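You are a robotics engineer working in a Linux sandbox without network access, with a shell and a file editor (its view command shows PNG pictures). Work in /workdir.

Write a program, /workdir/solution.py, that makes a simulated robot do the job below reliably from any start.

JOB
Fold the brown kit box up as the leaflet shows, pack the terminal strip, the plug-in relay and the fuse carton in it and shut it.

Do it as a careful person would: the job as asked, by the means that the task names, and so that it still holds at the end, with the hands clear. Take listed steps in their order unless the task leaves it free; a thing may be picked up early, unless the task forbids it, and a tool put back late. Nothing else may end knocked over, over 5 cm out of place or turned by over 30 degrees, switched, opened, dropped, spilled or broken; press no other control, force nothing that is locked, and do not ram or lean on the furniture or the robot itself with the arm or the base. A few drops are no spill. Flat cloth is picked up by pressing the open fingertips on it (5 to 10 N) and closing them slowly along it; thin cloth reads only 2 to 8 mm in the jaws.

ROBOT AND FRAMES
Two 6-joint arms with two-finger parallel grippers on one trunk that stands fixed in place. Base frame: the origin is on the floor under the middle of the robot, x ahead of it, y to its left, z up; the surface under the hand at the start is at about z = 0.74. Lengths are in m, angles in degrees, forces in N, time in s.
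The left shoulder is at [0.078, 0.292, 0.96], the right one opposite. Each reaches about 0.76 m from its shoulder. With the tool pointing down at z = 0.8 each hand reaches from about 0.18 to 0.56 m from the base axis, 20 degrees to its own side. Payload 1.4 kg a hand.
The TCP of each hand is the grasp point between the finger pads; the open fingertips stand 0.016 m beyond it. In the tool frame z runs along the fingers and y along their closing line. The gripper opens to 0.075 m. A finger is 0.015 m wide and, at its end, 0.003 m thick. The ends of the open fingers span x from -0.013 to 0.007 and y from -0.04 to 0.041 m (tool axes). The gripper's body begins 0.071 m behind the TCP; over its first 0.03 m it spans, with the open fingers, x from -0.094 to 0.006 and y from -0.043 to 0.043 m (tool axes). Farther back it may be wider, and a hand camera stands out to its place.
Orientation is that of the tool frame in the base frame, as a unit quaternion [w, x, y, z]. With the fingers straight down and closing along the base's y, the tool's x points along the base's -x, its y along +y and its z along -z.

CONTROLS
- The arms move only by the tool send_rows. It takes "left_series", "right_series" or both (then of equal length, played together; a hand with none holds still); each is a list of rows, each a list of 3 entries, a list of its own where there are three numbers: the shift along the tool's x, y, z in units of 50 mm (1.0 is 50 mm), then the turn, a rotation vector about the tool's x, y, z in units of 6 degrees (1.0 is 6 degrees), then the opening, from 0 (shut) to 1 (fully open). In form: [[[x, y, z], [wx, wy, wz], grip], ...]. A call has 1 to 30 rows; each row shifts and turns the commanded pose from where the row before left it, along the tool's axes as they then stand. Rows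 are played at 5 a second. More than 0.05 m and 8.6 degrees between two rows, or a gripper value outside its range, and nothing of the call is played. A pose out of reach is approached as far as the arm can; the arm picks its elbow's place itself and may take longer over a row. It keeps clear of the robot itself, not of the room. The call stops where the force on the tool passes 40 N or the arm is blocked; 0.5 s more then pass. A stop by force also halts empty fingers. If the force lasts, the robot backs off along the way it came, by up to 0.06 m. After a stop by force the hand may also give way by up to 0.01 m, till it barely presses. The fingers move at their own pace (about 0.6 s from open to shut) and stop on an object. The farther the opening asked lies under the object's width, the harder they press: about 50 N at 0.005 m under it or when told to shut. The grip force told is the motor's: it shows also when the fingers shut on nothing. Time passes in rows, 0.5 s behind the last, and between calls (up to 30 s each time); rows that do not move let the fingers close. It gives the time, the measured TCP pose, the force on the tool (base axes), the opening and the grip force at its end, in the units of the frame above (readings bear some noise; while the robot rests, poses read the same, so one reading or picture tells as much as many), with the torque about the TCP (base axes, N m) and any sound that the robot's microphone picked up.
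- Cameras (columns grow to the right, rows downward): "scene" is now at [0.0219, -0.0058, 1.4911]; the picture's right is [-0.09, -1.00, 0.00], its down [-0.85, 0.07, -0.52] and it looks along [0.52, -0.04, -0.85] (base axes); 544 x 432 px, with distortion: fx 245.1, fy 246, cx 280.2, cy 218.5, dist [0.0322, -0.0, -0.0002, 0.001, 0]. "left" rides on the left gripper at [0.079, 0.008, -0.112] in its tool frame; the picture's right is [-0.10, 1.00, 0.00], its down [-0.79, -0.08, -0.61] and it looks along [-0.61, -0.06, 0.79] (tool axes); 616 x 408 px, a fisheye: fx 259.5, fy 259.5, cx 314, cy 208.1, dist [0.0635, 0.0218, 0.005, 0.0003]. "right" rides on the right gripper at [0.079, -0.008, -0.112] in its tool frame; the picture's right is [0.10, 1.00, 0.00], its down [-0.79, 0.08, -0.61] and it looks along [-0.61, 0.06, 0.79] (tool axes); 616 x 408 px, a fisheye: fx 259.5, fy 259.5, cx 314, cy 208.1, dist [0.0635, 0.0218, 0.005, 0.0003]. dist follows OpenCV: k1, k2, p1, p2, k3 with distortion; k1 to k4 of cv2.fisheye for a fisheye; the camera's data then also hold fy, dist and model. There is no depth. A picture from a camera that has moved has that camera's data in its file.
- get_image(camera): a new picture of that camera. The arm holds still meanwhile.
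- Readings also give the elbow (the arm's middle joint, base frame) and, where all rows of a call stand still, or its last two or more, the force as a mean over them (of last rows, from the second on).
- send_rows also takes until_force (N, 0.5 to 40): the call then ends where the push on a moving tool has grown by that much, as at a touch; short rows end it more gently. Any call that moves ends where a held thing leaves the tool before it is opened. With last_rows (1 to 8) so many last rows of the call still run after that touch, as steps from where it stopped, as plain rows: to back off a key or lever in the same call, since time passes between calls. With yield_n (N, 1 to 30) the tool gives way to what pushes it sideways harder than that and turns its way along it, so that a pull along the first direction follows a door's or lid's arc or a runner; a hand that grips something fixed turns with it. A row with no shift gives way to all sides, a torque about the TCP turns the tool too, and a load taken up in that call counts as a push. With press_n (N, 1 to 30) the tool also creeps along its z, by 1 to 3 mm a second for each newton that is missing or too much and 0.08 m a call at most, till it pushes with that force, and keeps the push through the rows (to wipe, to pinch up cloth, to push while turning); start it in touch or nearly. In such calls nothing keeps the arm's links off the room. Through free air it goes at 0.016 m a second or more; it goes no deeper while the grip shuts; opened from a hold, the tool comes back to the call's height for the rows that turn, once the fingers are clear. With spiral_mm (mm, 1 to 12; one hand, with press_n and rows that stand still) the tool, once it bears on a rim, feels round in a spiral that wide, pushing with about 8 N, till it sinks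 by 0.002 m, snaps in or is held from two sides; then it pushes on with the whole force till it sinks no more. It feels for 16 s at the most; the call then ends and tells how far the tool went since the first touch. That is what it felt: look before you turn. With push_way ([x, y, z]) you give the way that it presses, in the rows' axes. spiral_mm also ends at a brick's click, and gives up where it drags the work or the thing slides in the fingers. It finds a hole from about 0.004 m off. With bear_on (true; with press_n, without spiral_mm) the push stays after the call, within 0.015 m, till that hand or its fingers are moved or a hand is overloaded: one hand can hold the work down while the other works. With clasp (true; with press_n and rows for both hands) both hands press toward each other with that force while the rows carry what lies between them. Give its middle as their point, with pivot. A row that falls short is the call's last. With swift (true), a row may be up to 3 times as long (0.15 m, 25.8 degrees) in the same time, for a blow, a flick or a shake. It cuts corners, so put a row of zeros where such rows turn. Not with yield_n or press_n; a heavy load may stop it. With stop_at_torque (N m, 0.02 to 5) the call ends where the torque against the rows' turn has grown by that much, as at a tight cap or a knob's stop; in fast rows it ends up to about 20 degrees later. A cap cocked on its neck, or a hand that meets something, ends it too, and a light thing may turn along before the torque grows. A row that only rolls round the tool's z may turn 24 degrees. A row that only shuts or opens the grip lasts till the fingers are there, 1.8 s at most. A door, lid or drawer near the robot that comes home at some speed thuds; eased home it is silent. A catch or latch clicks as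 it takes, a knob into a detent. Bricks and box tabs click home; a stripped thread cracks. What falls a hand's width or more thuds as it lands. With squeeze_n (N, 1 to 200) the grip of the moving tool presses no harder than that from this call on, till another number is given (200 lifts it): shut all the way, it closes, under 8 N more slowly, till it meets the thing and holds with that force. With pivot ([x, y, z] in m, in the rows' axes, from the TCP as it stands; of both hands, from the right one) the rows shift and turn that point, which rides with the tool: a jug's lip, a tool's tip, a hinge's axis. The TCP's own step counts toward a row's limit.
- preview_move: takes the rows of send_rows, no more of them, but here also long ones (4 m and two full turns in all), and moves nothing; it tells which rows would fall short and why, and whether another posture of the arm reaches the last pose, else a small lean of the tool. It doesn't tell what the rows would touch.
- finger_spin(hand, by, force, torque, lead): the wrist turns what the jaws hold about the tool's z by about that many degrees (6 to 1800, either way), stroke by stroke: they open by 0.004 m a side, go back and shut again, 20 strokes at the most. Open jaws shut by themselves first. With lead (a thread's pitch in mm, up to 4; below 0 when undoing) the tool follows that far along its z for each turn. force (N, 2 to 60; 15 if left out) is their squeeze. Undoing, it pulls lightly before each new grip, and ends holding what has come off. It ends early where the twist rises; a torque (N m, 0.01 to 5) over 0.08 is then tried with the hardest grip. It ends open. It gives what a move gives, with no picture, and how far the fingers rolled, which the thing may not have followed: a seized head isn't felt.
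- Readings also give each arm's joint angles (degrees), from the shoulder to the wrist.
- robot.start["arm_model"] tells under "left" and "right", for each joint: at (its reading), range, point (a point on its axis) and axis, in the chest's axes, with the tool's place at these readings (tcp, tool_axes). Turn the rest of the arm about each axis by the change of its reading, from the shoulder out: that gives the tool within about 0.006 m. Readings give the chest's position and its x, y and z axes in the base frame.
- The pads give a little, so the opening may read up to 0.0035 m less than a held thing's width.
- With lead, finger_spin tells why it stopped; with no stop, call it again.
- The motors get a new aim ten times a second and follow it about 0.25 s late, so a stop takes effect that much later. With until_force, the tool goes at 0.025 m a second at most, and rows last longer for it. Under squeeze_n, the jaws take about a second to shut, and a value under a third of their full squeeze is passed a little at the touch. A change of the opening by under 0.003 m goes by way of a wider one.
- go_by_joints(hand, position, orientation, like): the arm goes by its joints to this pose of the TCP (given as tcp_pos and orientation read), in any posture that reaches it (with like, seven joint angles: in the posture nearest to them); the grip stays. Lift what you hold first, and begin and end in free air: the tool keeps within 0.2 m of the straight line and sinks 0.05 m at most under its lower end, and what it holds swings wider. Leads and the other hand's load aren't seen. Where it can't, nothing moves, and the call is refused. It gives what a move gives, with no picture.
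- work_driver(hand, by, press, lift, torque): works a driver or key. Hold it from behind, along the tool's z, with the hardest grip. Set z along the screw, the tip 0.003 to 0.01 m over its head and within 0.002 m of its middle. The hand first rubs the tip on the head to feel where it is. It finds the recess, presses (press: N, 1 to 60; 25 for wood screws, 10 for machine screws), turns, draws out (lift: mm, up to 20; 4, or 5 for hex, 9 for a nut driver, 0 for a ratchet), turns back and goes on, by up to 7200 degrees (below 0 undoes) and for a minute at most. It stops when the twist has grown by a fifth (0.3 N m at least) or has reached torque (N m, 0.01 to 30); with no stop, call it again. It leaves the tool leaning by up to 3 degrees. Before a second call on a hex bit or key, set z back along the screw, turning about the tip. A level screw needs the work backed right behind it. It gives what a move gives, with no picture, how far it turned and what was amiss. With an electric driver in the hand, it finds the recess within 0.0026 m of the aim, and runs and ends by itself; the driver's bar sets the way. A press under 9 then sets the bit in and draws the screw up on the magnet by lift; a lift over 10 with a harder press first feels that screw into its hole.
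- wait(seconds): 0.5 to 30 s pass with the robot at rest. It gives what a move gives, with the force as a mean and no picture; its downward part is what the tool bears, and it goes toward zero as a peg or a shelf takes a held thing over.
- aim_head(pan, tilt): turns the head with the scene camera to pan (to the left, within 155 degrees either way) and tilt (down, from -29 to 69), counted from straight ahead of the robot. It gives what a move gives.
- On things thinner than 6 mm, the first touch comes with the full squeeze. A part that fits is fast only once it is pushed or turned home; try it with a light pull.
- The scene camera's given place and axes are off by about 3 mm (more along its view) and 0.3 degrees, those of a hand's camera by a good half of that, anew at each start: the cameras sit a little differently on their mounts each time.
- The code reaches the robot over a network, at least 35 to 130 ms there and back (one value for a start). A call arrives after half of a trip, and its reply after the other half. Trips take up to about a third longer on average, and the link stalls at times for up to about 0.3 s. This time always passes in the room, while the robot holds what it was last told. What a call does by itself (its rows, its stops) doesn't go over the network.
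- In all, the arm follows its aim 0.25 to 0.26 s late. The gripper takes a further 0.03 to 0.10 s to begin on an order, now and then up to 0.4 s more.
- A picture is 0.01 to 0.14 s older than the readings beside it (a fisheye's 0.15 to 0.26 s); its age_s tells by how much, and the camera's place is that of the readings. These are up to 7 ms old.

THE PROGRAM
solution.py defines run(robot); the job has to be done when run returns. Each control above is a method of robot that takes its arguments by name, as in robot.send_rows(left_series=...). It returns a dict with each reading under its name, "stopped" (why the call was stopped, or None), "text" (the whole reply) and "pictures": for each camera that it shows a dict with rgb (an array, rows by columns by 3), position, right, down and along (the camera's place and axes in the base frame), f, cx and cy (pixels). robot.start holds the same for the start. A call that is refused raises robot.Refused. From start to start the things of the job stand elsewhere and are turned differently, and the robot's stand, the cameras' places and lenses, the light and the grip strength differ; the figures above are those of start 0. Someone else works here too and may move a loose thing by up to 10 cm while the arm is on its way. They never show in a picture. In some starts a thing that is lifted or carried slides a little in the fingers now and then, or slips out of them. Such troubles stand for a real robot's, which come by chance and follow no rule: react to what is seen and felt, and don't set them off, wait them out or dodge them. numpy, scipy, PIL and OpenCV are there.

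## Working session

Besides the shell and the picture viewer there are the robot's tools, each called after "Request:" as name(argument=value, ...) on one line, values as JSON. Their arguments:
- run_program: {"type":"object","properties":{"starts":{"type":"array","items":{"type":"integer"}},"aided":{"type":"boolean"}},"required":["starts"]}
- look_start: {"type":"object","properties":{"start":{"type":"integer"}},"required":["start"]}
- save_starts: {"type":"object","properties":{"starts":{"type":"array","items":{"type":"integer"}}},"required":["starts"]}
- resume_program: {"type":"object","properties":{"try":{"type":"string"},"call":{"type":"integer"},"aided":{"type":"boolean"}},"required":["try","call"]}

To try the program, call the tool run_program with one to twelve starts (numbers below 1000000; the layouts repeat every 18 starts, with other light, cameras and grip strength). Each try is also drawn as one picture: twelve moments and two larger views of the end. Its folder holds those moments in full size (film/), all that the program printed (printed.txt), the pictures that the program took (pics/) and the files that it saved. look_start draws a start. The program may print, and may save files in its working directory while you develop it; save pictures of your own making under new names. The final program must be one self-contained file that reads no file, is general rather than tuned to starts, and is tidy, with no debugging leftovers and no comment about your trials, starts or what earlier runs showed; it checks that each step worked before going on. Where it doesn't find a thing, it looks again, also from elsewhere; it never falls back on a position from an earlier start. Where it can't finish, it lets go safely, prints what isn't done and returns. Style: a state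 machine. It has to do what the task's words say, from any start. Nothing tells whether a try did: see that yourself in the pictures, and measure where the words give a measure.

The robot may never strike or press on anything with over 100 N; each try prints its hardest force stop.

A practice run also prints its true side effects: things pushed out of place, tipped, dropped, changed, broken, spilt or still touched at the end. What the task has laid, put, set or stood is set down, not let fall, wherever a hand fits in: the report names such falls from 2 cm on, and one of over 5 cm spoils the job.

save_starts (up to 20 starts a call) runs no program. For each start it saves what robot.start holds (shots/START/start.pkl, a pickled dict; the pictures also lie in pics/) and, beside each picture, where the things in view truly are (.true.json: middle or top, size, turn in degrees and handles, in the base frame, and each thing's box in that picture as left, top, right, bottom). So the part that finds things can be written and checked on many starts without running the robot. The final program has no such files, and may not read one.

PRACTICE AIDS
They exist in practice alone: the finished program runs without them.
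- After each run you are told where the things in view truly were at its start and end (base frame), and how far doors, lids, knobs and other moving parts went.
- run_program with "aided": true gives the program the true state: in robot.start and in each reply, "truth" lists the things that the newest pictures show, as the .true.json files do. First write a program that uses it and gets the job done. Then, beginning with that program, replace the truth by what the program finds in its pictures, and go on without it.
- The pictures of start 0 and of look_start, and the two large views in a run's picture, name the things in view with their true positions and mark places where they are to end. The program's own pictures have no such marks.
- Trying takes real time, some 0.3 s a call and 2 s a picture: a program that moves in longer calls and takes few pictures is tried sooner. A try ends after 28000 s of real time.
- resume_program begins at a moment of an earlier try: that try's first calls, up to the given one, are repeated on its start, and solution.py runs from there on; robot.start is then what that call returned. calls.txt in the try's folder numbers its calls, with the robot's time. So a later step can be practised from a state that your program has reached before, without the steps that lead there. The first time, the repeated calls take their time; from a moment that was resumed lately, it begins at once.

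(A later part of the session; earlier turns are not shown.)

```bash
cd /workdir; cat ex/e14.py; cat src/rig.py src/bench.py
```

```text
@guarded
def run(rig,w):
    b=Bench(rig); h,o=b.fore,b.aft
    wing=lambda s: fold(b,o,(s*WING_U,220),s,40,('wing',s*b.near),91,87.5)
    stages(rig,[('froll',None),('top',lambda:press_top(b)),('atw',lambda:shift(b,358,50,vs=(-20,206))),('w-1',lambda:wing(-1)),('w1',lambda:wing(1)),('flap',lambda:fold_flap(b)),('ears2',lambda:more_ears(b)),('over',lambda:close_lid(b)),('tuck',lambda:tuck(b))])
# ---------------------------------------------------------------- moving the arms

STIFFNESS = np.radians([80, 80, 80, 10, 10, 10])  # N m a degree, for each joint
NO_LOAD = np.zeros(6)
MOST_GIVE = 76.0  # a command that leads the tool by much more counts as a blocked arm


class Hindered(Exception):
    """An arm could not follow its path."""


def load_at(force, tip=(0, 0, FINGER_REACH)):
    """A force (N, base axes) that the hand exerts at a point of the tool."""
    return np.r_[force, tip]


def row_count(start, end):
    step = inverse(start) @ end
    return int(1 + max(np.linalg.norm(step[:3, 3]) / 49, np.linalg.norm(rotvec(step[:3, :3])) / 8.5))


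def rows_between(start, end, gap, count):
    steps = [inverse(blend(start, end, i / count)) @ blend(start, end, (i + 1) / count) for i in range(count)]
    return [[(step[:3, 3] / 50).tolist(), (rotvec(step[:3, :3]) / 6).tolist(), float(gap / FULL_GAP)] for step in steps]


class Arm:
    """What has been asked of one arm."""

    def __init__(self, pose):
        self.command, self.aim, self.gap, self.load = pose, pose, FULL_GAP, NO_LOAD
        self.jaws, self.way = FULL_GAP, np.zeros(6)
        self.drag = np.array([0.35, 0.65, 0.5, 0.5, 0.45, 0.42]) * [[1], [1]]


class Rig:
    """The robot, driven in true poses of the base frame, with the joints' give and friction allowed for."""

    def __init__(self, robot):
        self.robot, self.reply = robot, robot.start
        self.world = World(robot.start)
        self.arms = {hand: Arm(read_pose(robot.start, hand)) for hand in HANDS}

    def tool(self, hand):
        return self.world.tool(hand, self.reply)

    def gap(self, hand):
        return 1000 * self.reply[hand + "_finger_gap"]

    def joints(self, hand):
        return self.world.chains[hand].solve(read_pose(self.reply, hand))[0]

    def joints_for(self, hand, pose):
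        """The joint readings at which the tool truly has this pose."""
        return self.world.chains[hand].solve(pose)[0] - self.world.x[OFFSET[hand]] - self.world.x[PLAY[hand]]

    def by_joints(self, hand, pose):
        arm, reading = self.arms[hand], self.world.chains[hand].links(self.joints_for(hand, pose))[2]
        x, y, z, w = Rotation.from_matrix(reading[:3, :3]).as_quat()
        self.reply = self.robot.go_by_joints(hand=hand, position=(reading[:3, 3] / 1000).tolist(), orientation=[w, x, y, z])
        arm.command, arm.aim, arm.load = reading, pose, NO_LOAD

    def commands(self, hand, path):
        """The commanded poses and openings that take a hand along a list of (pose, gap, load)."""
        arm, chain = self.arms[hand], self.world.chains[hand]
        commands, last = [], self.joints(hand)
        for pose, gap, load in path:
            q = self.joints_for(hand, pose)
            moves = abs(q - last) > 0.08
            arm.way, last = np.where(moves, np.sign(q - last), arm.way), np.where(moves, q, last)
            points, axes, tool = chain.links(q)
            give = np.cross(axes, apply(tool, load[3:]) - points) @ load[:3] / 1000 / STIFFNESS
            give /= max(1, np.linalg.norm(chain.links(q + give)[2][:3, 3] - tool[:3, 3]) / MOST_GIVE)
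            gap = path[-1][1] if abs(gap - path[-1][1]) <= 3.2 else gap
            arm.jaws = gap if abs(gap - arm.jaws) > 3.2 or gap in (0, FULL_GAP) else arm.jaws
            commands.append((chain.links(q + give + np.where(arm.way > 0, arm.drag[0], -arm.drag[1]))[2], arm.jaws))
        arm.aim, arm.gap, arm.load = path[-1]
        return commands

    def play(self, paths, rest=0, carrying=False, **options):
        """Move hands along their paths together. Card that shifts in the jaws ends a call, which is then taken up again."""
        commands = {hand: self.commands(hand, path) for hand, path in paths.items()}
        count, done = max(map(len, commands.values())) + rest, 0
        while done < count:
            series, reached = {hand + "_series": [] for hand in paths}, []
            while done < count and len(reached) < 26:
                goals = {hand: commands[hand][min(done, len(commands[hand]) - 1)] for hand in paths}
                parts = max(row_count(self.arms[hand].command, goals[hand][0]) for hand in paths)
                for hand, (pose, gap) in goals.items():
                    series[hand + "_series"] += rows_between(self.arms[hand].command, pose, gap, parts)
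                    self.arms[hand].command = pose
                done += 1
                reached += [done] * parts
            self.reply = self.robot.send_rows(**series, **options)
            stop = self.reply["stopped"]
            if stop or "out of reach" in self.reply["text"]:
                for hand in paths:
                    self.arms[hand].command = read_pose(self.reply, hand)
                row = re.search(r"row (\d+).*held thing left", stop or "")
                if carrying or not row:
                    for hand in paths:
                        self.arms[hand].aim, self.arms[hand].load = self.tool(hand), NO_LOAD
                    raise Hindered(stop or "a pose is out of reach")
                done = min(reached[min(int(row[1]), len(reached)) - 1], count - 1)

    def line(self, hand, poses, gap=None, load=None, pace=25.0):
        """A path from the hand's present aim through poses, at `pace` mm a row; the load changes evenly on the way."""
        arm = self.arms[hand]
        gap, load = arm.gap if gap is None else gap, arm.load if load is None else load
        path, last = [], arm.aim
        for pose in poses:
            far = np.linalg.norm(pose[:3, 3] - last[:3, 3]) / pace
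            turned = np.linalg.norm(rotvec(last[:3, :3].T @ pose[:3, :3])) / min(7.0, 1.5 + pace / 3)
            count = int(np.ceil(max(far, turned, np.linalg.norm(load[:3] - arm.load[:3]) / 6 / len(poses), 0.5)))
            path += [blend(last, pose, (i + 1) / count) for i in range(count)]
            last = pose
        before = arm.load if arm.load[:3].any() else np.r_[0, 0, 0, load[3:]]
        after = load if load[:3].any() else np.r_[0, 0, 0, before[3:]]
        return [(pose, gap, before + (after - before) * (i + 1) / len(path)) for i, pose in enumerate(path)]

    def move(self, hand, *poses, gap=None, load=None, pace=25.0, rest=0, **options):
        self.play({hand: self.line(hand, poses or [self.arms[hand].aim], gap, load, pace)}, rest, **options)

    def miss(self, hand):
        """How far the fingertips are from their aim."""
        return apply(self.arms[hand].aim, FINGER_REACH * Z) - apply(self.tool(hand), FINGER_REACH * Z)

    def settle(self, hand, within=1.2, tries=4):
        """In free air, work off what friction leaves between the tool and its aim, and learn that friction."""
        arm = self.arms[hand]
        for _ in range(tries):
            short = (self.joints_for(hand, arm.aim) - self.joints(hand)) * arm.way
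            if np.linalg.norm(self.miss(hand)) < within:
                break
            arm.drag = np.clip(arm.drag + 0.5 * short * [arm.way > 0, arm.way < 0], 0.1, 1.6)
            self.move(hand, rest=1)

    def look(self, camera, **options):
        if camera != "scene":
            self.reply = self.robot.wait(seconds=0.5)
        picture = Picture(self.robot.get_image(camera=camera)["pictures"][camera])
        return self.world.track(camera, picture, self.reply, **options)


# ---------------------------------------------------------------- poses and paths at the box

TIP_HALF = np.array([5.0, 3.0])
A, V = np.eye(2)


class Bench:
    """Hand paths in work coordinates: a toward the robot, v toward the lid, z up, from the middle of the box's floor."""

    def __init__(self, rig):
        self.rig, self.world = rig, rig.world
        self.near = 1 if self.world.box()[0, 0] < 0 else -1
        self.fore, self.aft = HANDS[::self.near]
        self.own = {self.fore: -V, self.aft: V}
        self.mirror = np.array([self.near, 1, 1])

    def key(self, tip, lean, camera, gap=0.0, finger=(0, 0), force=(0, 0, 0)):
        """A pose, gap and load. The hand leans by angles toward a and v and has its camera on the given side.
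        `tip` is the lowest point of the fingertips' middle, or of the finger on the given side."""
        z = -unit(self.mirror * [*np.tan(np.radians(lean)), 1])
        y = unit(np.cross(z, self.mirror * [*camera, 0]))
        R = np.c_[np.cross(y, z), y, z]
        point = np.array([0, np.sign(y @ (self.mirror * [*finger, 0])) * gap / 2, FINGER_REACH])
        place = self.mirror * tip + Z * (abs(R[2, :2]) @ TIP_HALF) - R @ point
        box = self.world.box()
        return box @ frame(R, place), gap, load_at(box[:3, :3] @ (self.mirror * force), point)

    def path(self, hand, keys, pace):
        arm = self.rig.arms[hand]
        last, path = (arm.aim, arm.gap, arm.load), []
        for pose, gap, load in keys:
            far = np.linalg.norm(apply(pose, load[3:]) - apply(last[0], load[3:])) / pace
            turned = np.linalg.norm(rotvec(last[0][:3, :3].T @ pose[:3, :3])) / min(7.0, 2 + pace / 2)
            count = int(np.ceil(max(far, turned, np.linalg.norm(load[:3] - last[2][:3]) / 6, 0.5)))
            for s in np.arange(1, count + 1) / count:
                path.append((blend(last[0], pose, s), last[1] + s * (gap - last[1]), last[2] + s * (load - last[2])))
            last = (pose, gap, load)
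        return path

    def go(self, hand, *keys, pace=30.0, **options):
        self.rig.play({hand: self.path(hand, keys, pace)}, **options)

    def go_both(self, keys, pace=30.0, **options):
        self.rig.play({hand: self.path(hand, keys[hand], pace) for hand in keys}, **options)


class Hinge:
    """Keys for a hand whose jaws lie across a crease: x runs from the crease inward, and a positive lean is inward.
    The tilt is along the crease, toward the camera's side."""

    def __init__(self, bench, origin, inward, camera, tilt):
        self.bench, self.origin, self.inward, self.camera, self.tilt = bench, np.array(origin), inward, camera, tilt

    def key(self, side, x, z, lean, gap, push=0.0, lift=0.0):
        along = np.degrees(np.arctan2(sind(self.tilt), cosd(self.tilt) * cosd(lean)))
        return self.bench.key((*(self.origin + x * self.inward), z), lean * self.inward + along * self.camera,
                              self.camera, gap, side * self.inward, (*(push * self.inward), lift))

    def outer(self, *place):
        return self.key(-1, *place)

    def inner(self, *place):
        return self.key(1, *place)


def with_gap(key, gap):
    return key[0], gap, key[2]
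```

```bash
cd /workdir; cat src/geom.py src/kin.py src/model.py src/camera.py src/track0.py
```

```text
import re

import cv2
import numpy as np
from scipy.ndimage import gaussian_filter, map_coordinates
from scipy.spatial.transform import Rotation

# All lengths are in mm and all angles in degrees, unless a name says otherwise.

# ---------------------------------------------------------------- geometry

X, Y, Z = np.eye(3)


def unit(v):
    v = np.asarray(v, float)
    return v / (np.linalg.norm(v, axis=-1, keepdims=True) + 1e-12)


def turn(axis, angle):
    """Rotation matrix for a turn about an axis."""
    x, y, z = unit(axis)
    k = np.array([[0, -z, y], [z, 0, -x], [-y, x, 0]])
    a = np.radians(angle)
    return np.eye(3) + np.sin(a) * k + (1 - np.cos(a)) * k @ k


def from_rotvec(v):
    return turn(v, np.linalg.norm(v))


def rotvec(R):
    return Rotation.from_matrix(R).as_rotvec(degrees=True)


def frame(R=np.eye(3), p=(0, 0, 0)):
    T = np.eye(4)
    T[:3, :3], T[:3, 3] = R, p
    return T


def inverse(T):
    return frame(T[:3, :3].T, -T[:3, :3].T @ T[:3, 3])


def about(point, axis, angle):
    """Rigid turn about the line through a point."""
    R = turn(axis, angle)
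    return frame(R, point - R @ point)


def apply(T, points):
    return np.asarray(points, float) @ T[:3, :3].T + T[:3, 3]


def shifted(T, d):
    return frame(T[:3, :3], T[:3, 3] + d)


def blend(A, B, s):
    R = A[:3, :3] @ from_rotvec(s * rotvec(A[:3, :3].T @ B[:3, :3]))
    return frame(R, (1 - s) * A[:3, 3] + s * B[:3, 3])


def cosd(a):
    return np.cos(np.radians(a))


def sind(a):
    return np.sin(np.radians(a))


def wrap(a, period=360):
    return (a + period / 2) % period - period / 2


def read_pose(reply, hand):
    w, x, y, z = reply[hand + "_orientation"]
    return frame(Rotation.from_quat([x, y, z, w]).as_matrix(), 1000 * np.array(reply[hand + "_tcp_pos"]))


# ---------------------------------------------------------------- the arm's kinematics

JOINTS = [0, 1, 3, 4, 5, 6]
FINGER_REACH = 16.0
FULL_GAP = 75.0


class Chain:
    """Forward and inverse kinematics of one arm, from the robot's own description."""

    def __init__(self, start, hand):
        model = start["arm_model"][hand]
        chest = 1000 * np.array(start["chest position"])
        self.side = 1 if hand == "left" else -1
        self.at = np.array(model["at"])[JOINTS]
        self.limits = np.array(model["range"])[JOINTS]
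        self.points = 1000 * np.array(model["point"])[JOINTS] + chest
        self.axes = unit(np.array(model["axis"])[JOINTS])
        u, _, vt = np.linalg.svd(np.array(model["tool_axes"]).T)
        self.tool = frame(u @ vt, 1000 * np.array(model["tcp"]) + chest)
        points, _, tool = self.links([0, 0, 90, 0, 90, 0])
        self.column = np.array([*points[0][:2], points[1][2]])
        self.shoulder_offset = points[1][0] - points[0][0]
        self.upper = points[2][2] - points[1][2]
        fore = points[3] - points[2]
        self.fore, self.fore_bend = np.hypot(fore[0], fore[2]), np.degrees(np.arctan2(fore[2], fore[0]))
        self.wrist_offset = points[4][0] - points[3][0]
        self.wrist = apply(inverse(tool), [points[4][0], points[5][1], points[5][2]])

    def links(self, q):
        """Joint points, joint axes and the tool's pose at joint angles q."""
        T, points, axes = np.eye(4), [], []
        for point, axis, angle in zip(self.points, self.axes, q - self.at):
            points.append(apply(T, point))
            axes.append(T[:3, :3] @ axis)
            T = T @ about(point, axis, angle)
        return np.array(points), np.array(axes), T @ self.tool

    def solve(self, T):
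        """Joint angles for a tool pose, and the least room (degrees) that they leave to any limit."""
        w = apply(T, self.wrist) - self.column
        yaw = np.degrees(np.arctan2(w[1], w[0]))
        R = turn(Z, -yaw) @ T[:3, :3]
        swing = np.degrees(np.arcsin(np.clip(R[1, 2], -1, 1)))
        pitch = np.degrees(np.arctan2(-R[2, 2], R[0, 2]))
        rest = turn(Z, -swing) @ turn(Y, -pitch) @ R
        roll = np.degrees(np.arctan2(rest[2, 1], rest[1, 1]))
        out = np.hypot(w[0], w[1]) - self.shoulder_offset - self.wrist_offset * cosd(pitch)
        up = w[2] + self.wrist_offset * sind(pitch)
        c = (out ** 2 + up ** 2 - self.upper ** 2 - self.fore ** 2) / (2 * self.upper * self.fore)
        bend = np.degrees(np.arccos(np.clip(c, -1, 1)))
        lean = np.degrees(np.arctan2(out, up) - np.arctan2(self.fore * sind(bend), self.upper + self.fore * cosd(bend)))
        elbow = bend + self.fore_bend
        q = np.array([-self.side * yaw, lean, elbow, pitch - lean - elbow + 90, 90 + self.side * swing, -self.side * roll])
        room = min((q - self.limits[:, 0]).min(), (self.limits[:, 1] - q).min(), bend - 10 - 200 * max(c - 1, 0))
        return q, room

    def jacobian(self, q):
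        """Tool shift (mm) and turn (degrees) for one degree of each joint."""
        points, axes, T = self.links(q)
        return np.vstack([np.radians(np.cross(axes, T[:3, 3] - points)).T, axes.T])


# ---------------------------------------------------------------- the blank

# Box frame: origin under the middle of the floor panel, u across, v toward the lid, z up.
CARD = 2.8
SIDE_U, WALL_V, EAR_V, WING_U = 91.4, 81.5, 78.2, 87.0
TOP_V, INNER_V, LID_V, FLAP_V = 129.6, 136.3, 129.7, 282.7
SIDE_EDGE, WING_EDGE, INNER_EDGE, FLAP_EDGE = 139.5, 127.1, 182.5, 321.6


def mirrored(half):
    return half + [(-u, v) for u, v in half[::-1]]


def blank_panels():
    """name: (parent, hinge point, hinge axis, outline) in the flat blank."""
    panels = {
        "floor": (None, None, None, mirrored([(SIDE_U, -WALL_V), (SIDE_U, -EAR_V), (SIDE_U, EAR_V), (SIDE_U, WALL_V)])),
        "front": ("floor", (0, -WALL_V), -X, mirrored([(92.8, -TOP_V), (92.8, -86), (SIDE_U, -WALL_V)])),
        "top": ("front", (0, -TOP_V), -X, mirrored([(88.7, -INNER_V), (88.7, -TOP_V)])),
        "inner": ("top", (0, -INNER_V), -X, mirrored([(33.5, -INNER_EDGE), (35.5, -185.4), (67.5, -185.4), (69.5, -INNER_EDGE),
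                                                      (85.8, -INNER_EDGE), (88.7, -INNER_V)])),
        "back": ("floor", (0, WALL_V), X, mirrored([(SIDE_U, WALL_V), (SIDE_U, LID_V)])),
        "lid": ("back", (0, LID_V), X, mirrored([(WING_U, LID_V), (WING_U, 135), (WING_U, 276), (WING_U, FLAP_V)])),
        "flap": ("lid", (0, FLAP_V), X, mirrored([(82.3, FLAP_V), (70.8, FLAP_EDGE)])),
    }
    for s in (1, -1):
        parts = {
            "side": ("floor", (SIDE_U, 0), -s * Y, [(SIDE_U, -EAR_V), (SIDE_EDGE, -EAR_V), (SIDE_EDGE, EAR_V), (SIDE_U, EAR_V)]),
            "front ear": (("side", s), (0, -EAR_V), -X, [(94.8, -138.2), (127.4, -138.2), (137.7, -118.2), (137.7, -EAR_V), (94.8, -EAR_V)]),
            "back ear": (("side", s), (0, EAR_V), X, [(94.8, EAR_V), (137.7, EAR_V), (137.7, 113.2), (127.4, 133.2), (94.8, 133.2)]),
            "wing": ("lid", (WING_U, 0), -s * Y, [(WING_U, 135), (95, 137.3), (104.3, 143.3), (115.5, 157.3), (WING_EDGE, 179),
                                                  (WING_EDGE, 260), (WING_U, 276)]),
        }
        for name, (parent, (u, v), axis, outline) in parts.items():
            panels[name, s] = (parent, (s * u, v), axis, [(s * a, b) for a, b in outline[::s]])
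    return panels


PANELS = blank_panels()
CREASES = [name for name in PANELS if name != "floor"]
SLOTS = [[(s * u, v) for u, v in [(33, -77.4), (33, -72.8), (69, -72.8), (69, -77.4)][::s]] for s in (1, -1)]


def carries(crease, name):
    return name is not None and (name == crease or carries(crease, PANELS[name][0]))


CARRIES = {crease: np.array([carries(crease, name) for name in PANELS]) for crease in CREASES}


def panel_frames(angles):
    """For each panel, the map from the flat blank to the box frame."""
    frames = {"floor": np.eye(4)}
    for name in CREASES:
        parent, (u, v), axis, _ = PANELS[name]
        frames[name] = frames[parent] @ about(np.array([u, v, CARD / 2]), axis, angles.get(name, 0.0))
    return frames


def edge_samples(spacing=5.0):
    """Points along all panel edges: panel index, place in the flat blank, direction along the edge."""
    index, places, tangents = [], [], []
    for i, name in enumerate(PANELS):
        for outline in [PANELS[name][3]] + (SLOTS if name == "floor" else []):
            for a, b in zip(np.array(outline, float), np.roll(outline, -1, 0)):
                length = np.linalg.norm(b - a)
                count = int(round((length - 3) / spacing)) if length > 7 else 0
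                for k in range(count):
                    index.append(i)
                    places.append([*(a + unit(b - a) * (1.5 + (length - 3) * (k + 0.5) / count)), 0])
                    tangents.append([*unit(b - a), 0])
    return np.array(index), np.array(places), np.array(tangents)


EDGE_PANEL, EDGE_PLACE, EDGE_ALONG = edge_samples()


def inside(outline, points):
    """Which of the points lie within a polygon."""
    a = np.array(outline, float)
    b = np.roll(a, -1, 0)
    x, y = points[:, :1], points[:, 1:2]
    spans = (a[:, 1] > y) != (b[:, 1] > y)
    cross = a[:, 0] + (y - a[:, 1]) * (b[:, 0] - a[:, 0]) / (b[:, 1] - a[:, 1] + 1e-12)
    return (spans & (x < cross)).sum(1) % 2 == 1


def cast(frames, eye, points):
    """For rays from the eye through points: the first panel hit (-1: none), how far (1: at the point), on which face."""
    hit, depth, face = np.full(len(points), -1), np.full(len(points), np.inf), np.zeros(len(points))
    for i, name in enumerate(PANELS):
        back = inverse(frames[name])
        e, d = apply(back, eye), (points - eye) @ back[:3, :3].T
        for height in (0.0, CARD):
            t = (height - e[2]) / np.where(abs(d[:, 2]) < 1e-9, 1e-9, d[:, 2])
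            k = np.flatnonzero((t > 0) & (t < depth))
            at = e + t[k, None] * d[k]
            on = inside(PANELS[name][3], at)
            if name == "floor":
                on &= ~(inside(SLOTS[0], at) | inside(SLOTS[1], at))
            k = k[on]
            hit[k], depth[k], face[k] = i, t[k], np.sign(e[2] - CARD / 2)
    return hit, depth, face


# ---------------------------------------------------------------- pictures

class Picture:
    """One picture with its lens and its camera's reported pose."""

    def __init__(self, data):
        self.rgb = np.asarray(data["rgb"], float)
        self.fisheye = data["model"] == "fisheye"
        self.focal = np.array([data["f"], data["fy"]])
        self.centre = np.array([data["cx"], data["cy"]])
        self.dist = np.array(data["dist"], float)
        u, _, vt = np.linalg.svd(np.stack([data["right"], data["down"], data["along"]], 1))
        self.pose = frame(u @ vt, 1000 * np.array(data["position"]))
        self.smooth = gaussian_filter(self.rgb, (0.7, 0.7, 0))
        self.usable = np.zeros(self.rgb.shape[:2], np.uint8)
        self.usable[3:-3, 3:-3] = 1
        if self.fisheye:
            rows, cols = np.indices(self.usable.shape)
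            self.usable[np.hypot(cols - self.centre[0], rows - self.centre[1]) > 1.14 * self.focal[0]] = 0

    def pixels(self, points):
        """Pixels of points given in the camera's frame."""
        k, xy = self.dist, points[..., :2]
        if self.fisheye:
            r = np.linalg.norm(xy, axis=-1, keepdims=True) + 1e-9
            t = np.minimum(np.arctan2(r, points[..., 2:]), 1.6)
            return self.centre + self.focal * xy / r * t * np.polyval([k[3], k[2], k[1], k[0], 1], t * t)
        xy = xy / np.maximum(points[..., 2:], 1.0)
        r2 = np.sum(xy * xy, -1, keepdims=True)
        skew = 2 * xy * (xy @ k[[3, 2]])[..., None] + r2 * k[[3, 2]]
        return self.centre + self.focal * (xy * np.polyval([k[4], k[1], k[0], 1], r2) + skew)

    def rays(self, pixels):
        """Unit rays, in the camera's frame, through pixels."""
        K = np.array([[self.focal[0], 0, self.centre[0]], [0, self.focal[1], self.centre[1]], [0, 0, 1]])
        undistort = cv2.fisheye.undistortPoints if self.fisheye else cv2.undistortPoints
        xy = undistort(np.array(pixels, float).reshape(-1, 1, 2), K, self.dist)[:, 0]
        return unit(np.c_[xy, np.ones(len(xy))])

    def sample(self, pixels):
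        where = [pixels[..., 1], pixels[..., 0]]
        return np.stack([map_coordinates(self.smooth[..., c], where, order=1, mode="nearest") for c in range(3)], -1)

    def sees(self, pixels):
        return map_coordinates(self.usable, [pixels[..., 1], pixels[..., 0]], order=0) > 0


# ---------------------------------------------------------------- edge tracking

def box_points(x, y, z):
    return np.array([(a, b, c) for a in x for b in y for c in z], float)


def hand_parts(gap):
    """Convex parts of a hand in the tool frame."""
    # Cross-sections of a finger: z, x of its back edge, thickness there and at its front edge.
    rings = [(16, -7, 3, 3), (-10, -29, 5, 9), (-32, -53, 6, 17), (-52, -92, 8, 27), (-64, -92, 8, 27)]
    parts = [box_points((-94, 6), (-46, 46), (-84, -64)), box_points((-90, -14), (-30, 30), (-200, -84))]
    for sign in (1, -1):
        corners = np.array([[(x, sign * (gap / 2 + y), z) for x, y in ((x0, 0), (x0, t0), (6, 0), (6, t1))] for z, x0, t0, t1 in rings])
        parts += [corners[i:i + 2].reshape(-1, 3) for i in range(len(rings) - 1)]
    return parts


CAMERA_PARTS = [box_points((66, 104), (-24, 24), (-136, -98)), box_points((-14, 70), (-14, 14), (-120, -106))]


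def blot(picture, eye, parts, margin):
    """Mark the pixels covered by convex parts as unusable."""
    for part in parts:
        a, b = np.triu_indices(len(part), 1)
        points = apply(inverse(eye), np.concatenate([part[a] + s * (part[b] - part[a]) for s in (0, 0.33, 0.67, 1)]))
        points = points[points[:, 2] > 0.2 * np.linalg.norm(points, axis=1)]
        if len(points) > 2:
            hull = cv2.convexHull(np.round(picture.pixels(points)).astype(np.int32))
            cv2.fillConvexPoly(picture.usable, hull, 0)
            cv2.polylines(picture.usable, [hull], True, 0, 2 * margin)


def visible_edges(picture, eye, angles):
    """The model's edge points that a camera at `eye` (box frame) should see."""
    frames = panel_frames(angles)
    F = np.array([frames[name] for name in PANELS])[EDGE_PANEL]
    R, normal = F[:, :3, :3], F[:, :3, 2]
    low = np.einsum("nij,nj->ni", R, EDGE_PLACE) + F[:, :3, 3]
    along = np.einsum("nij,nj->ni", R, EDGE_ALONG)
    outward = np.cross(along, normal)
    ray = unit(low - eye[:3, 3])
    facing = -np.sign(np.sum(ray * normal, 1))
    lit_rim = (np.sum(ray * outward, 1) < 0) & (outward[:, 2] > 0.3)
    height = CARD * ((facing > 0) ^ lit_rim)
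    points = low + height[:, None] * normal
    across = unit(np.cross(along, ray))
    across *= np.sign(np.sum(across * outward, 1))[:, None]
    pixel = np.linalg.norm(points - eye[:3, 3], axis=1, keepdims=True) / picture.focal[0]
    own, own_depth, own_face = cast(frames, eye[:3, 3], points - 1.5 * pixel * across)
    other, other_depth, other_face = cast(frames, eye[:3, 3], points + 1.5 * pixel * across)
    far, _, _ = cast(frames, eye[:3, 3], points + 3.0 * pixel * across)
    clear = (own == EDGE_PANEL) & (abs(np.sum(ray * normal, 1)) > 0.1)
    outline = clear & (other < 0) & (far < 0)
    normals = np.array([frames[name][:3, 2] for name in PANELS])
    shade = abs(normals[other][:, 2] * other_face - normal[:, 2] * facing)
    inner = clear & (other >= 0) & (other == far) & (shade > 0.4) & (other_depth > 0.97)
    k = np.flatnonzero(outline | inner)
    return dict(k=k, points=points[k], along=along[k], across=across[k], outline=outline[k], frames=frames,
                darker=np.sign(normal[k, 2] * facing[k] - normals[other[k]][:, 2] * other_face[k]))


def find_edges(picture, eye, edges, reach):
    """Search across each model edge for the picture's edge: pixel normals, offsets and strengths."""
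    back = inverse(eye)
    at = picture.pixels(apply(back, edges["points"]))
    t = unit(picture.pixels(apply(back, edges["points"] + edges["along"])) - at)
    n = np.c_[t[:, 1], -t[:, 0]]
    n *= np.sign(np.sum(n * (picture.pixels(apply(back, edges["points"] + edges["across"])) - at), 1))[:, None]
    s = np.arange(-reach - 1.5, reach + 1.6, 0.5)
    line = at[:, None] + s[None, :, None] * n[:, None]
    colour = picture.sample(line)
    red, brown = colour[..., 0], colour[..., 0] - colour[..., 2]
    value = np.where(edges["outline"][:, None], 0.4 * red + brown, edges["darker"][:, None] * red)
    drop = value[:, :-4] - value[:, 4:]
    seen = picture.sees(line)
    drop[~(seen[:, :-4] & seen[:, 4:])] = 0
    s = s[2:-2]
    best = 1 + np.argmax((drop * np.exp(-0.5 * (s / reach) ** 2))[:, 1:-1], 1)
    rows = np.arange(len(best))
    a, b, c = drop[rows, best - 1], drop[rows, best], drop[rows, best + 1]
    offset = s[best] + 0.5 * np.clip(0.5 * (a - c) / np.minimum(a - 2 * b + c, -1e-6), -1, 1)
    return n, offset, b, picture.sees(at)
```

```bash
cd /workdir; cat src/world.py src/dev.py; cat w/chk.py; cat w/pr.sh; cat w/zoom.py
```

```text
# ---------------------------------------------------------------- what is known of the box, the arms and the cameras

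TABLE_Z = 740.0
HANDS = ("left", "right")
BOX, HEAD = slice(0, 3), slice(3, 9)
OFFSET = {"left": slice(9, 15), "right": slice(15, 21)}
PLAY = {"left": slice(21, 27), "right": slice(27, 33)}
MOUNT = {"left": slice(33, 36), "right": slice(36, 39)}
CREASE = {name: 39 + i for i, name in enumerate(CREASES)}
PLAY_SPREAD = np.array([0.25, 0.2, 0.3, 0.35, 0.3, 0.3])


class World:
    """A Kalman filter over the box's place, its crease angles and the errors of the arms and cameras."""

    def __init__(self, start):
        self.chains = {hand: Chain(start, hand) for hand in HANDS}
        self.mounts = {hand: inverse(read_pose(start, hand)) @ Picture(start["pictures"][hand]).pose for hand in HANDS}
        self.x = np.zeros(39 + len(CREASES))
        spread = np.full(len(self.x), 0.05)
        spread[HEAD] = [0.3, 0.3, 0.3, 4, 4, 5]
        for hand in HANDS:
            spread[OFFSET[hand]] = [0.8, 1.0, 1.5, 2.5, 2.5, 2.5]
            spread[PLAY[hand]] = PLAY_SPREAD
            spread[MOUNT[hand]] = [1.0, 1.0, 0.5]
        self.cov = np.diag(spread ** 2)

    def reset(self, index, value, spread):
        self.x[index] = value
        self.cov[index, :] = self.cov[:, index] = 0
        k = np.arange(len(self.x))[index]
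        self.cov[k, k] = np.square(spread)

    def loosen(self, shift, yaw):
        """Allow for the box having moved."""
        self.cov[BOX, BOX] += np.diag(np.square([shift, shift, yaw]))

    def expect(self, name, angle, spread=0.05):
        self.reset(CREASE[name], angle, spread)

    def angles(self, x=None):
        return {name: (self.x if x is None else x)[i] for name, i in CREASE.items()}

    def box(self, x=None):
        a, b, yaw = (self.x if x is None else x)[BOX]
        return frame(turn(Z, yaw), (a, b, TABLE_Z))

    def error(self, hand, q, x=None):
        """The rigid map from the pose that is read at joint angles q to the true pose."""
        x = self.x if x is None else x
        chain = self.chains[hand]
        return chain.links(q + x[OFFSET[hand]] + x[PLAY[hand]])[2] @ inverse(chain.links(q)[2])

    def tool(self, hand, reply, x=None):
        return self.error(hand, np.array(reply[hand + "_joint angles"])[JOINTS], x) @ read_pose(reply, hand)

    def eye(self, camera, picture, reply, x=None):
        """A camera's true pose in the base frame."""
        x = self.x if x is None else x
        if camera == "scene":
            return picture.pose @ frame(from_rotvec(x[HEAD][:3]), x[HEAD][3:])
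        q = np.array(reply[camera + "_joint angles"])[JOINTS]
        return self.error(camera, q, x) @ shifted(picture.pose, read_pose(reply, camera)[:3, :3] @ x[MOUNT[camera]])

    def hide_arms(self, camera, picture, reply):
        eye = self.eye(camera, picture, reply)
        for hand in HANDS:
            parts = hand_parts(1000 * reply[hand + "_finger_gap"])
            if hand == camera:
                blot(picture, self.mounts[hand], parts, 4)
                continue
            tool = self.tool(hand, reply)
            joints = self.chains[hand].links(np.array(reply[hand + "_joint angles"])[JOINTS])[0]
            cube = box_points(*[(-38, 38)] * 3)
            parts = [apply(tool, part) for part in parts + CAMERA_PARTS]
            parts += [np.vstack([a + cube, b + cube]) for a, b in zip(joints[1:4], joints[2:5])]
            blot(picture, eye, parts, 3)

    def track(self, camera, picture, reply, reaches=(12, 8, 5, 3, 3)):
        """Fit the state to a picture's edges. Gives the share of the model's edges that it found, and their number."""
        if camera != "scene":
            self.reset(PLAY[camera], 0, PLAY_SPREAD)
        self.hide_arms(camera, picture, reply)
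        own = [HEAD] if camera == "scene" else [OFFSET[camera], PLAY[camera], MOUNT[camera]]
        rigid = np.concatenate([np.arange(len(self.x))[s] for s in [BOX] + own])
        prior = np.linalg.inv(self.cov)
        x = self.x.copy()
        for reach in reaches:
            eye = inverse(self.box(x)) @ self.eye(camera, picture, reply, x)
            edges = visible_edges(picture, eye, self.angles(x))
            normals, offsets, strengths, seen = find_edges(picture, eye, edges, reach)
            k = seen & (strengths > 6)
            points, offsets, panel = edges["points"][k], offsets[k], EDGE_PANEL[edges["k"][k]]
            local = apply(inverse(eye), points)
            slope = np.stack([np.sum((picture.pixels(local + 0.1 * a) - picture.pixels(local)) * normals[k], 1) * 10 for a in np.eye(3)], 1)
            J = np.zeros((len(points), len(x)))
            for i in rigid:
                y = x.copy()
                y[i] += 0.01
                moved = apply(inverse(self.eye(camera, picture, reply, y)) @ self.box(y), points)
                J[:, i] = np.sum((moved - local) * slope, 1) * 100
            for name, i in CREASE.items():
                parent, (u, v), axis, _ = PANELS[name]
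                F = edges["frames"][parent]
                motion = np.radians(np.cross(F[:3, :3] @ axis, points - apply(F, [u, v, CARD / 2]))) @ eye[:3, :3]
                J[:, i] = np.sum(motion * slope, 1) * CARRIES[name][panel]
            step = np.zeros(len(x))
            for _ in range(6):
                misses = offsets - J @ step
                weights = 1 / (1 + (4 * misses / reach) ** 2) / (0.5 * reach) ** 2
                information = J.T @ (J * weights[:, None]) + prior
                step = np.linalg.solve(information, J.T @ (weights * offsets) + prior @ (self.x - x))
            x += step
        self.x, self.cov = x, np.linalg.inv(information)
        return np.sum(abs(misses) < 1.2) / max(seen.sum(), 1), int(seen.sum())


# ---- development helpers (not part of the final program)
import pickle, time
np.set_printoptions(suppress=True, linewidth=200, precision=1)
DOWN = np.diag([-1., 1, -1])
TN = {"front": "front wall", "top": "wall top", "inner": "inner wall", "back": "back wall", "lid": "lid", "flap": "lid flap"}
for s_, w_ in ((1, "right"), (-1, "left")):
    TN.update({("side", s_): w_ + " side", ("front ear", s_): w_ + " front ear", ("back ear", s_): w_ + " back ear", ("wing", s_): w_ + " lid wing"})
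SH = {n: (n if isinstance(n, str) else ''.join(w[0] for w in n[0].split()) + ('+' if n[1] > 0 else '-')) for n in TN}


class Spy:
    def __init__(self, robot):
        self.r, self.start, self.Refused, self.n, self.truth, self.log = robot, robot.start, robot.Refused, 0, robot.start.get("truth"), []

    def __getattr__(self, name):
        def call(**k):
            out = getattr(self.r, name)(**k)
            self.n += 1
            if out.get("truth"): self.truth = out["truth"]
            if out.get("stopped"): print("   !! call", self.n, "stopped", out["stopped"])
            for line in out.get("text", "").split("\n"):
                if re.search("click|thud|crack|sound|heard|micro", line) and "sound" not in out: print("   !! call", self.n, line[:200])
            for key in out:
                if "out of reach" in key or "sound" in key or "heard" in key: print("   !! call", self.n, key, out[key])
            return out
        return call


def true_state(rig):
    T = {t["name"]: t for t in rig.robot.truth or []}
    return T.get("brown kit box"), {n: T["brown kit box " + m]["now"] for n, m in TN.items() if "brown kit box " + m in T}


TOLD = {}


def tell(rig, label=""):
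    b, a = true_state(rig)
    print(f"#{rig.robot.n} {label} truth", b and (b["centre"], b["yaw"], b["tilt"]), {SH[n]: v for n, v in a.items() if abs(v - TOLD.get(n, 0)) > 0.6})
    TOLD.update({n: v for n, v in a.items() if abs(v - TOLD.get(n, 0)) > 0.6})


def show(rig, hand, label=""):
    T = inverse(rig.world.box()) @ rig.tool(hand)
    print(f"#{rig.robot.n} {label} {hand} tcp(box)", T[:3, 3], "miss", rig.world.box()[:3, :3].T @ rig.miss(hand), "F", rig.world.box()[:3, :3].T @ rig.reply[hand + "_force"],
          "gap", round(rig.reply[hand + "_finger_gap"] * 1000, 1), "q", np.round(np.array(rig.reply[hand + "_joint angles"])[JOINTS]).astype(int))


def snap(rig, cam, label=""):
    rig.robot.get_image(camera=cam); tell(rig, label + " " + cam)


def seed_truth(rig):
    b, a = true_state(rig)
    rig.world.reset(BOX, [b["centre"][0] * 1000, b["centre"][1] * 1000, b["yaw"]], [1, 1, 1])
    for n, v in a.items(): rig.world.expect(n, v)


def tip_pose(B, p, R, tip=(0, 0, FINGER_REACH)):
    return B @ frame(R, np.array(p, float) - R @ np.array(tip, float))


_out = open("log.txt", "w") if "QUIET" not in globals() else None
_print = print
LOG = []


def print(*a, **k):
    _print(*a, **k, file=_out or None); _out and _out.flush()


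_play = Rig.play


def _logged(self, paths, *a, **k):
    _play(self, paths, *a, **k)
    for h in paths:
        LOG.append((h, self.arms[h].command.copy(), {k: v for k, v in self.reply.items() if k.startswith(h)}))
    if _out: pickle.dump(LOG, open("moves.pkl", "wb"))


Rig.play = _logged




CHECKS = {}


def checkpoint(rig, name):
    state = {k: v for k, v in rig.__dict__.items() if k not in ("robot", "reply", "world")}
    state["arms"] = {h: a.__dict__ for h, a in rig.arms.items()}
    CHECKS[name] = pickle.loads(pickle.dumps(dict(n=rig.robot.n, rig=state, world={k: v for k, v in rig.world.__dict__.items() if k != "chains"}, truth=rig.robot.truth,
                                                  start={k: v for k, v in rig.robot.start.items() if k != "pictures"},
                                                  cams={h: {k: (v if k != "rgb" else np.zeros((9, 9, 3), np.uint8)) for k, v in rig.robot.start["pictures"][h].items()} for h in HANDS})))
    pickle.dump(CHECKS, open("checks.pkl", "wb")); print(f"== checkpoint {name} at call {rig.robot.n}")


def begin(robot, cls=None):
    spy = Spy(robot); cls = cls or Rig
    if "RESUME" not in globals(): return cls(spy)
    import base64, zlib
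    c = pickle.loads(zlib.decompress(base64.b64decode(RESUME)))
    spy.start = dict(c["start"], pictures=c["cams"]); spy.n = c["n"]; spy.truth = robot.start.get("truth") or c["truth"]
    rig = cls(spy); [rig.arms[h].__dict__.update(a) for h, a in c["rig"].pop("arms").items()]; rig.__dict__.update(c["rig"]); rig.world.__dict__.update(c["world"])
    rig.reply = robot.start if "left_tcp_pos" in robot.start else spy.wait(seconds=0.5)
    return rig
def fold_pose(hinge,inward,along,x,z,lean,tilt=0,tip=0):
    """hinge point, inward dir, along = direction in which the hand leans by tilt (camera side). lean>0: hand leans inward. tip: offset of the reference fingertip toward inward"""
    zt=-(np.array(inward)*sind(lean)+Z*cosd(lean)); xt=np.array(along,float)
    zt,xt=zt*cosd(tilt)-xt*sind(tilt),xt*cosd(tilt)+zt*sind(tilt)
    R=np.c_[xt,np.cross(zt,xt),zt]; n=np.array(inward)*cosd(lean)-Z*sind(lean)
    return frame(R,np.array(hinge)+x*np.array(inward)+z*Z-n*tip-R@[0,0,16])


def both(rig, goals, pace=25.0, rest=0, **options):
    """goals: {hand: dict(pose, gap, load)}; the hands arrive together"""
    lines = {h: rig.line(h, [g["pose"]], g.get("gap"), g.get("load"), pace) for h, g in goals.items()}
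    n = max(map(len, lines.values())); paths = {}
    for h, g in goals.items():
        arm = rig.arms[h]; l0, l1 = arm.load, lines[h][-1][2]
        if not l0[:3].any(): l0 = np.r_[0, 0, 0, l1[3:]]
        paths[h] = [(blend(arm.aim, g["pose"], (i + 1) / n), lines[h][-1][1], l0 + (l1 - l0) * (i + 1) / n) for i in range(n)]
    rig.play(paths, rest, **options)


def truth_fix(rig, h):
    snap(rig, h); b, a = true_state(rig); w = rig.world
    for n, v in a.items(): w.expect(n, v)
    if b: w.reset(BOX, [b["centre"][0] * 1000, b["centre"][1] * 1000, b["yaw"]], [1, 1, 1])
    rig.look(h)


def guarded(fn):
    def run(robot):
        rig = begin(robot, globals().get("RIG"))
        try: fn(rig, rig.world)
        except Exception:
            import traceback; print(traceback.format_exc()[-900:])
    return run


def drag2(rig, goal, N=6):
    w = rig.world
    def G(B, z, F=np.zeros(3), goal=None):
        out = {}
        for h, v, cs in (("left", -105, -Y), ("right", 206, Y)):
            T = B @ fold_pose((0, v, 0), X, cs, 0, z, 0, 10); T = frame(T[:3, :3] @ turn(Z, 35 * cs[1]), T[:3, 3])
            way = 0 if goal is None else unit(apply(goal, [0, v, 0]) - apply(w.box(), [0, v, 0])) * 0.4 * N
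            out[h] = dict(pose=T, gap=0, load=load_at(F + way))
        return out
    B = w.box()
    for h, g in G(B, 70).items(): rig.by_joints(h, g["pose"])
    rig.look("right", reaches=(24, 16, 12, 8, 5, 3, 3)); print(rig.look("left"), w.x[BOX]); B = w.box()
    both(rig, G(B, 12)); both(rig, G(B, 2), pace=4); both(rig, G(B, CARD, -N * Z))
    both(rig, G(blend(B, goal, .1), CARD, -N * Z, goal), pace=8); both(rig, G(goal, CARD, -N * Z, goal), pace=8); both(rig, G(goal, CARD)); both(rig, G(goal, 70))
    w.reset(BOX, [*goal[:2, 3], np.degrees(np.arctan2(goal[1, 0], goal[0, 0]))], [6, 6, 3]); print(rig.look("scene"), w.x[BOX]); tell(rig, "dragged")


def where(b, h, label=""):
    rig = b.rig; B = rig.world.box(); tip = rig.arms[h].load[3:]
    at = apply(inverse(B) @ rig.tool(h), tip) * b.mirror; aim = apply(inverse(B) @ rig.arms[h].aim, tip) * b.mirror
    print(f"#{rig.robot.n} {label} {h} tip", at, "off", at - aim, "gap", round(rig.gap(h), 1), "q", np.round(rig.joints(h)).astype(int))


def felt(b, h):
    rig = b.rig; arm = rig.arms[h]; ch = rig.world.chains[h]; q = rig.joints(h)
    points, axes, tool = ch.links(q); A = np.cross(axes, apply(tool, arm.load[3:]) - points) / 1000
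    t = (ch.solve(arm.command)[0] - q - 0.45 * arm.way * 0) * STIFFNESS; W = 1 / (STIFFNESS * 0.5)
    return rig.world.box()[:3, :3].T @ np.linalg.lstsq(A * W[:, None], t * W, rcond=None)[0] * b.mirror
# dry run: plays an experiment against a stand-in robot and reports joint room, hand clearance and body clearance
import sys,base64,zlib
exec(open('/workdir/w/tools.py').read())
def body_gap(T):
    P=apply(T,np.array([[-37,0,-62],[90,0,-120],[-44,0,-166.]]));r=np.array([76,28,40])
    return (np.hypot(np.maximum(P[:,0]-150,0),np.maximum(P[:,2]-880,0))-r).min()
class Fake:
    def __init__(s): s.n=0
    def __getattr__(s,n): return lambda **k:{}
class Dry:
    reply={"left_force":0,"right_force":0,"left_gripper_force":0,"right_gripper_force":0}
    def __init__(s,box):
        s.world=World(S0); s.world.reset(BOX,box,[1,1,1]); s.robot=Fake()
        s.arms={h:Arm(frame(turn(Z,-sg*60)@DOWN,(330,sg*330,900))) for h,sg in zip(HANDS,(1,-1))}; s.worst={}; s.tag=''
    def note(s,k,v,info):
        k=(s.tag,k)
        if k not in s.worst or v<s.worst[k][0]: s.worst[k]=(v,info)
    joints_for,commands,line,move=Rig.joints_for,Rig.commands,Rig.line,Rig.move
    def joints(s,h): return s.world.chains[h].solve(s.arms[h].aim)[0]
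    def play(s,paths,rest=0,**o):
        C={h:s.commands(h,p) for h,p in paths.items()}
        for i in range(max(map(len,paths.values()))):
            for h,p in paths.items():
                a=s.arms[h]; a.aim,a.gap,a.load=p[min(i,len(p)-1)]; a.command=C[h][min(i,len(p)-1)][0]
                ch=s.world.chains[h]; q,r=ch.solve(a.command); at=apply(inverse(s.world.box())@a.aim,[0,0,16])
                s.note('room '+h[0],min(r,q[2]-35),(np.round(at),np.round(q)));s.note('body '+h[0],body_gap(a.command),np.round(at))
            if i%2==0 or i==len(p)-1:
                L,R=s.arms['left'],s.arms['right']; gl,gr=round(L.gap/15)*15,round(R.gap/15)*15
                s.note('hands',min(between(L.aim,gl,R.aim,gr),between(L.command,gl,R.command,gr)),np.round(at))
    def by_joints(s,h,T): s.arms[h].aim=s.arms[h].command=T; s.arms[h].load=NO_LOAD
    def settle(s,*a,**k): pass
    def look(s,*a,**k): return 1,100
    def tool(s,h): return s.arms[h].aim
    def gap(s,h): return s.arms[h].gap
    def report(s,all=False):
        for (t,k),(v,i) in s.worst.items():
            if all or v<{'r':8,'b':10,"h":66}[k[0]]: _print('  ',t,k,round(v),i)
def where(*a): pass
def felt(*a): pass
def snap(*a): pass
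def truth_fix(*a): pass
def print(*a,**k): pass
class Any(dict):
    def get(s,*a): return 90
def true_state(r): return None,Any()
def checkpoint(rig,n): rig.tag='after '+n
guarded=lambda f:f
if __name__=='__main__':
    exec(open(sys.argv[1]).read())
    for box in eval(sys.argv[2]) if len(sys.argv)>2 else [(400,50,180)]:
        rig=Dry(box); run(rig,rig.world); _print(box); rig.report(len(sys.argv)>3)
#!/bin/bash
d=$(ls -d /workdir/runs/$1* | sort -V | tail -1); cat $d/log.txt $d/printed.txt | grep -v '^  *\(File "[</]\|[~^]\|got\|_play\|self\|raise\)' | sed 's/np.float64//g'
import sys,cv2,numpy as np,glob,os
# zoom.py run x0 y0 x1 y1 scale cols idx-range(list position)
d=sorted(glob.glob(f'/workdir/runs/{sys.argv[1]}*'))[-1];x0,y0,x1,y1=map(int,sys.argv[2:6]);sc=float(sys.argv[6]);cols=int(sys.argv[7])
fs=sorted(glob.glob(d+'/pics/*.png'));sel=[]
for a in sys.argv[8:]: sel+=eval('fs[%s]'%a) if ':' in a else [fs[int(a)]]
ims=[]
for f in sel:
    im=cv2.imread(f)
    if 'scene' not in f: im=cv2.rotate(im,cv2.ROTATE_180)
    im=cv2.resize((255*(im[y0:y1,x0:x1]/255.)**.65).astype(np.uint8),None,fx=sc,fy=sc,interpolation=cv2.INTER_CUBIC)
    cv2.putText(im,os.path.basename(f)[:-4],(5,18),0,0.6,(0,255,255),2);ims.append(im)
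while len(ims)%cols: ims.append(ims[0]*0)
cv2.imwrite('/workdir/w/m.png',np.vstack([np.hstack(ims[i:i+cols]) for i in range(0,len(ims),cols)]))
```

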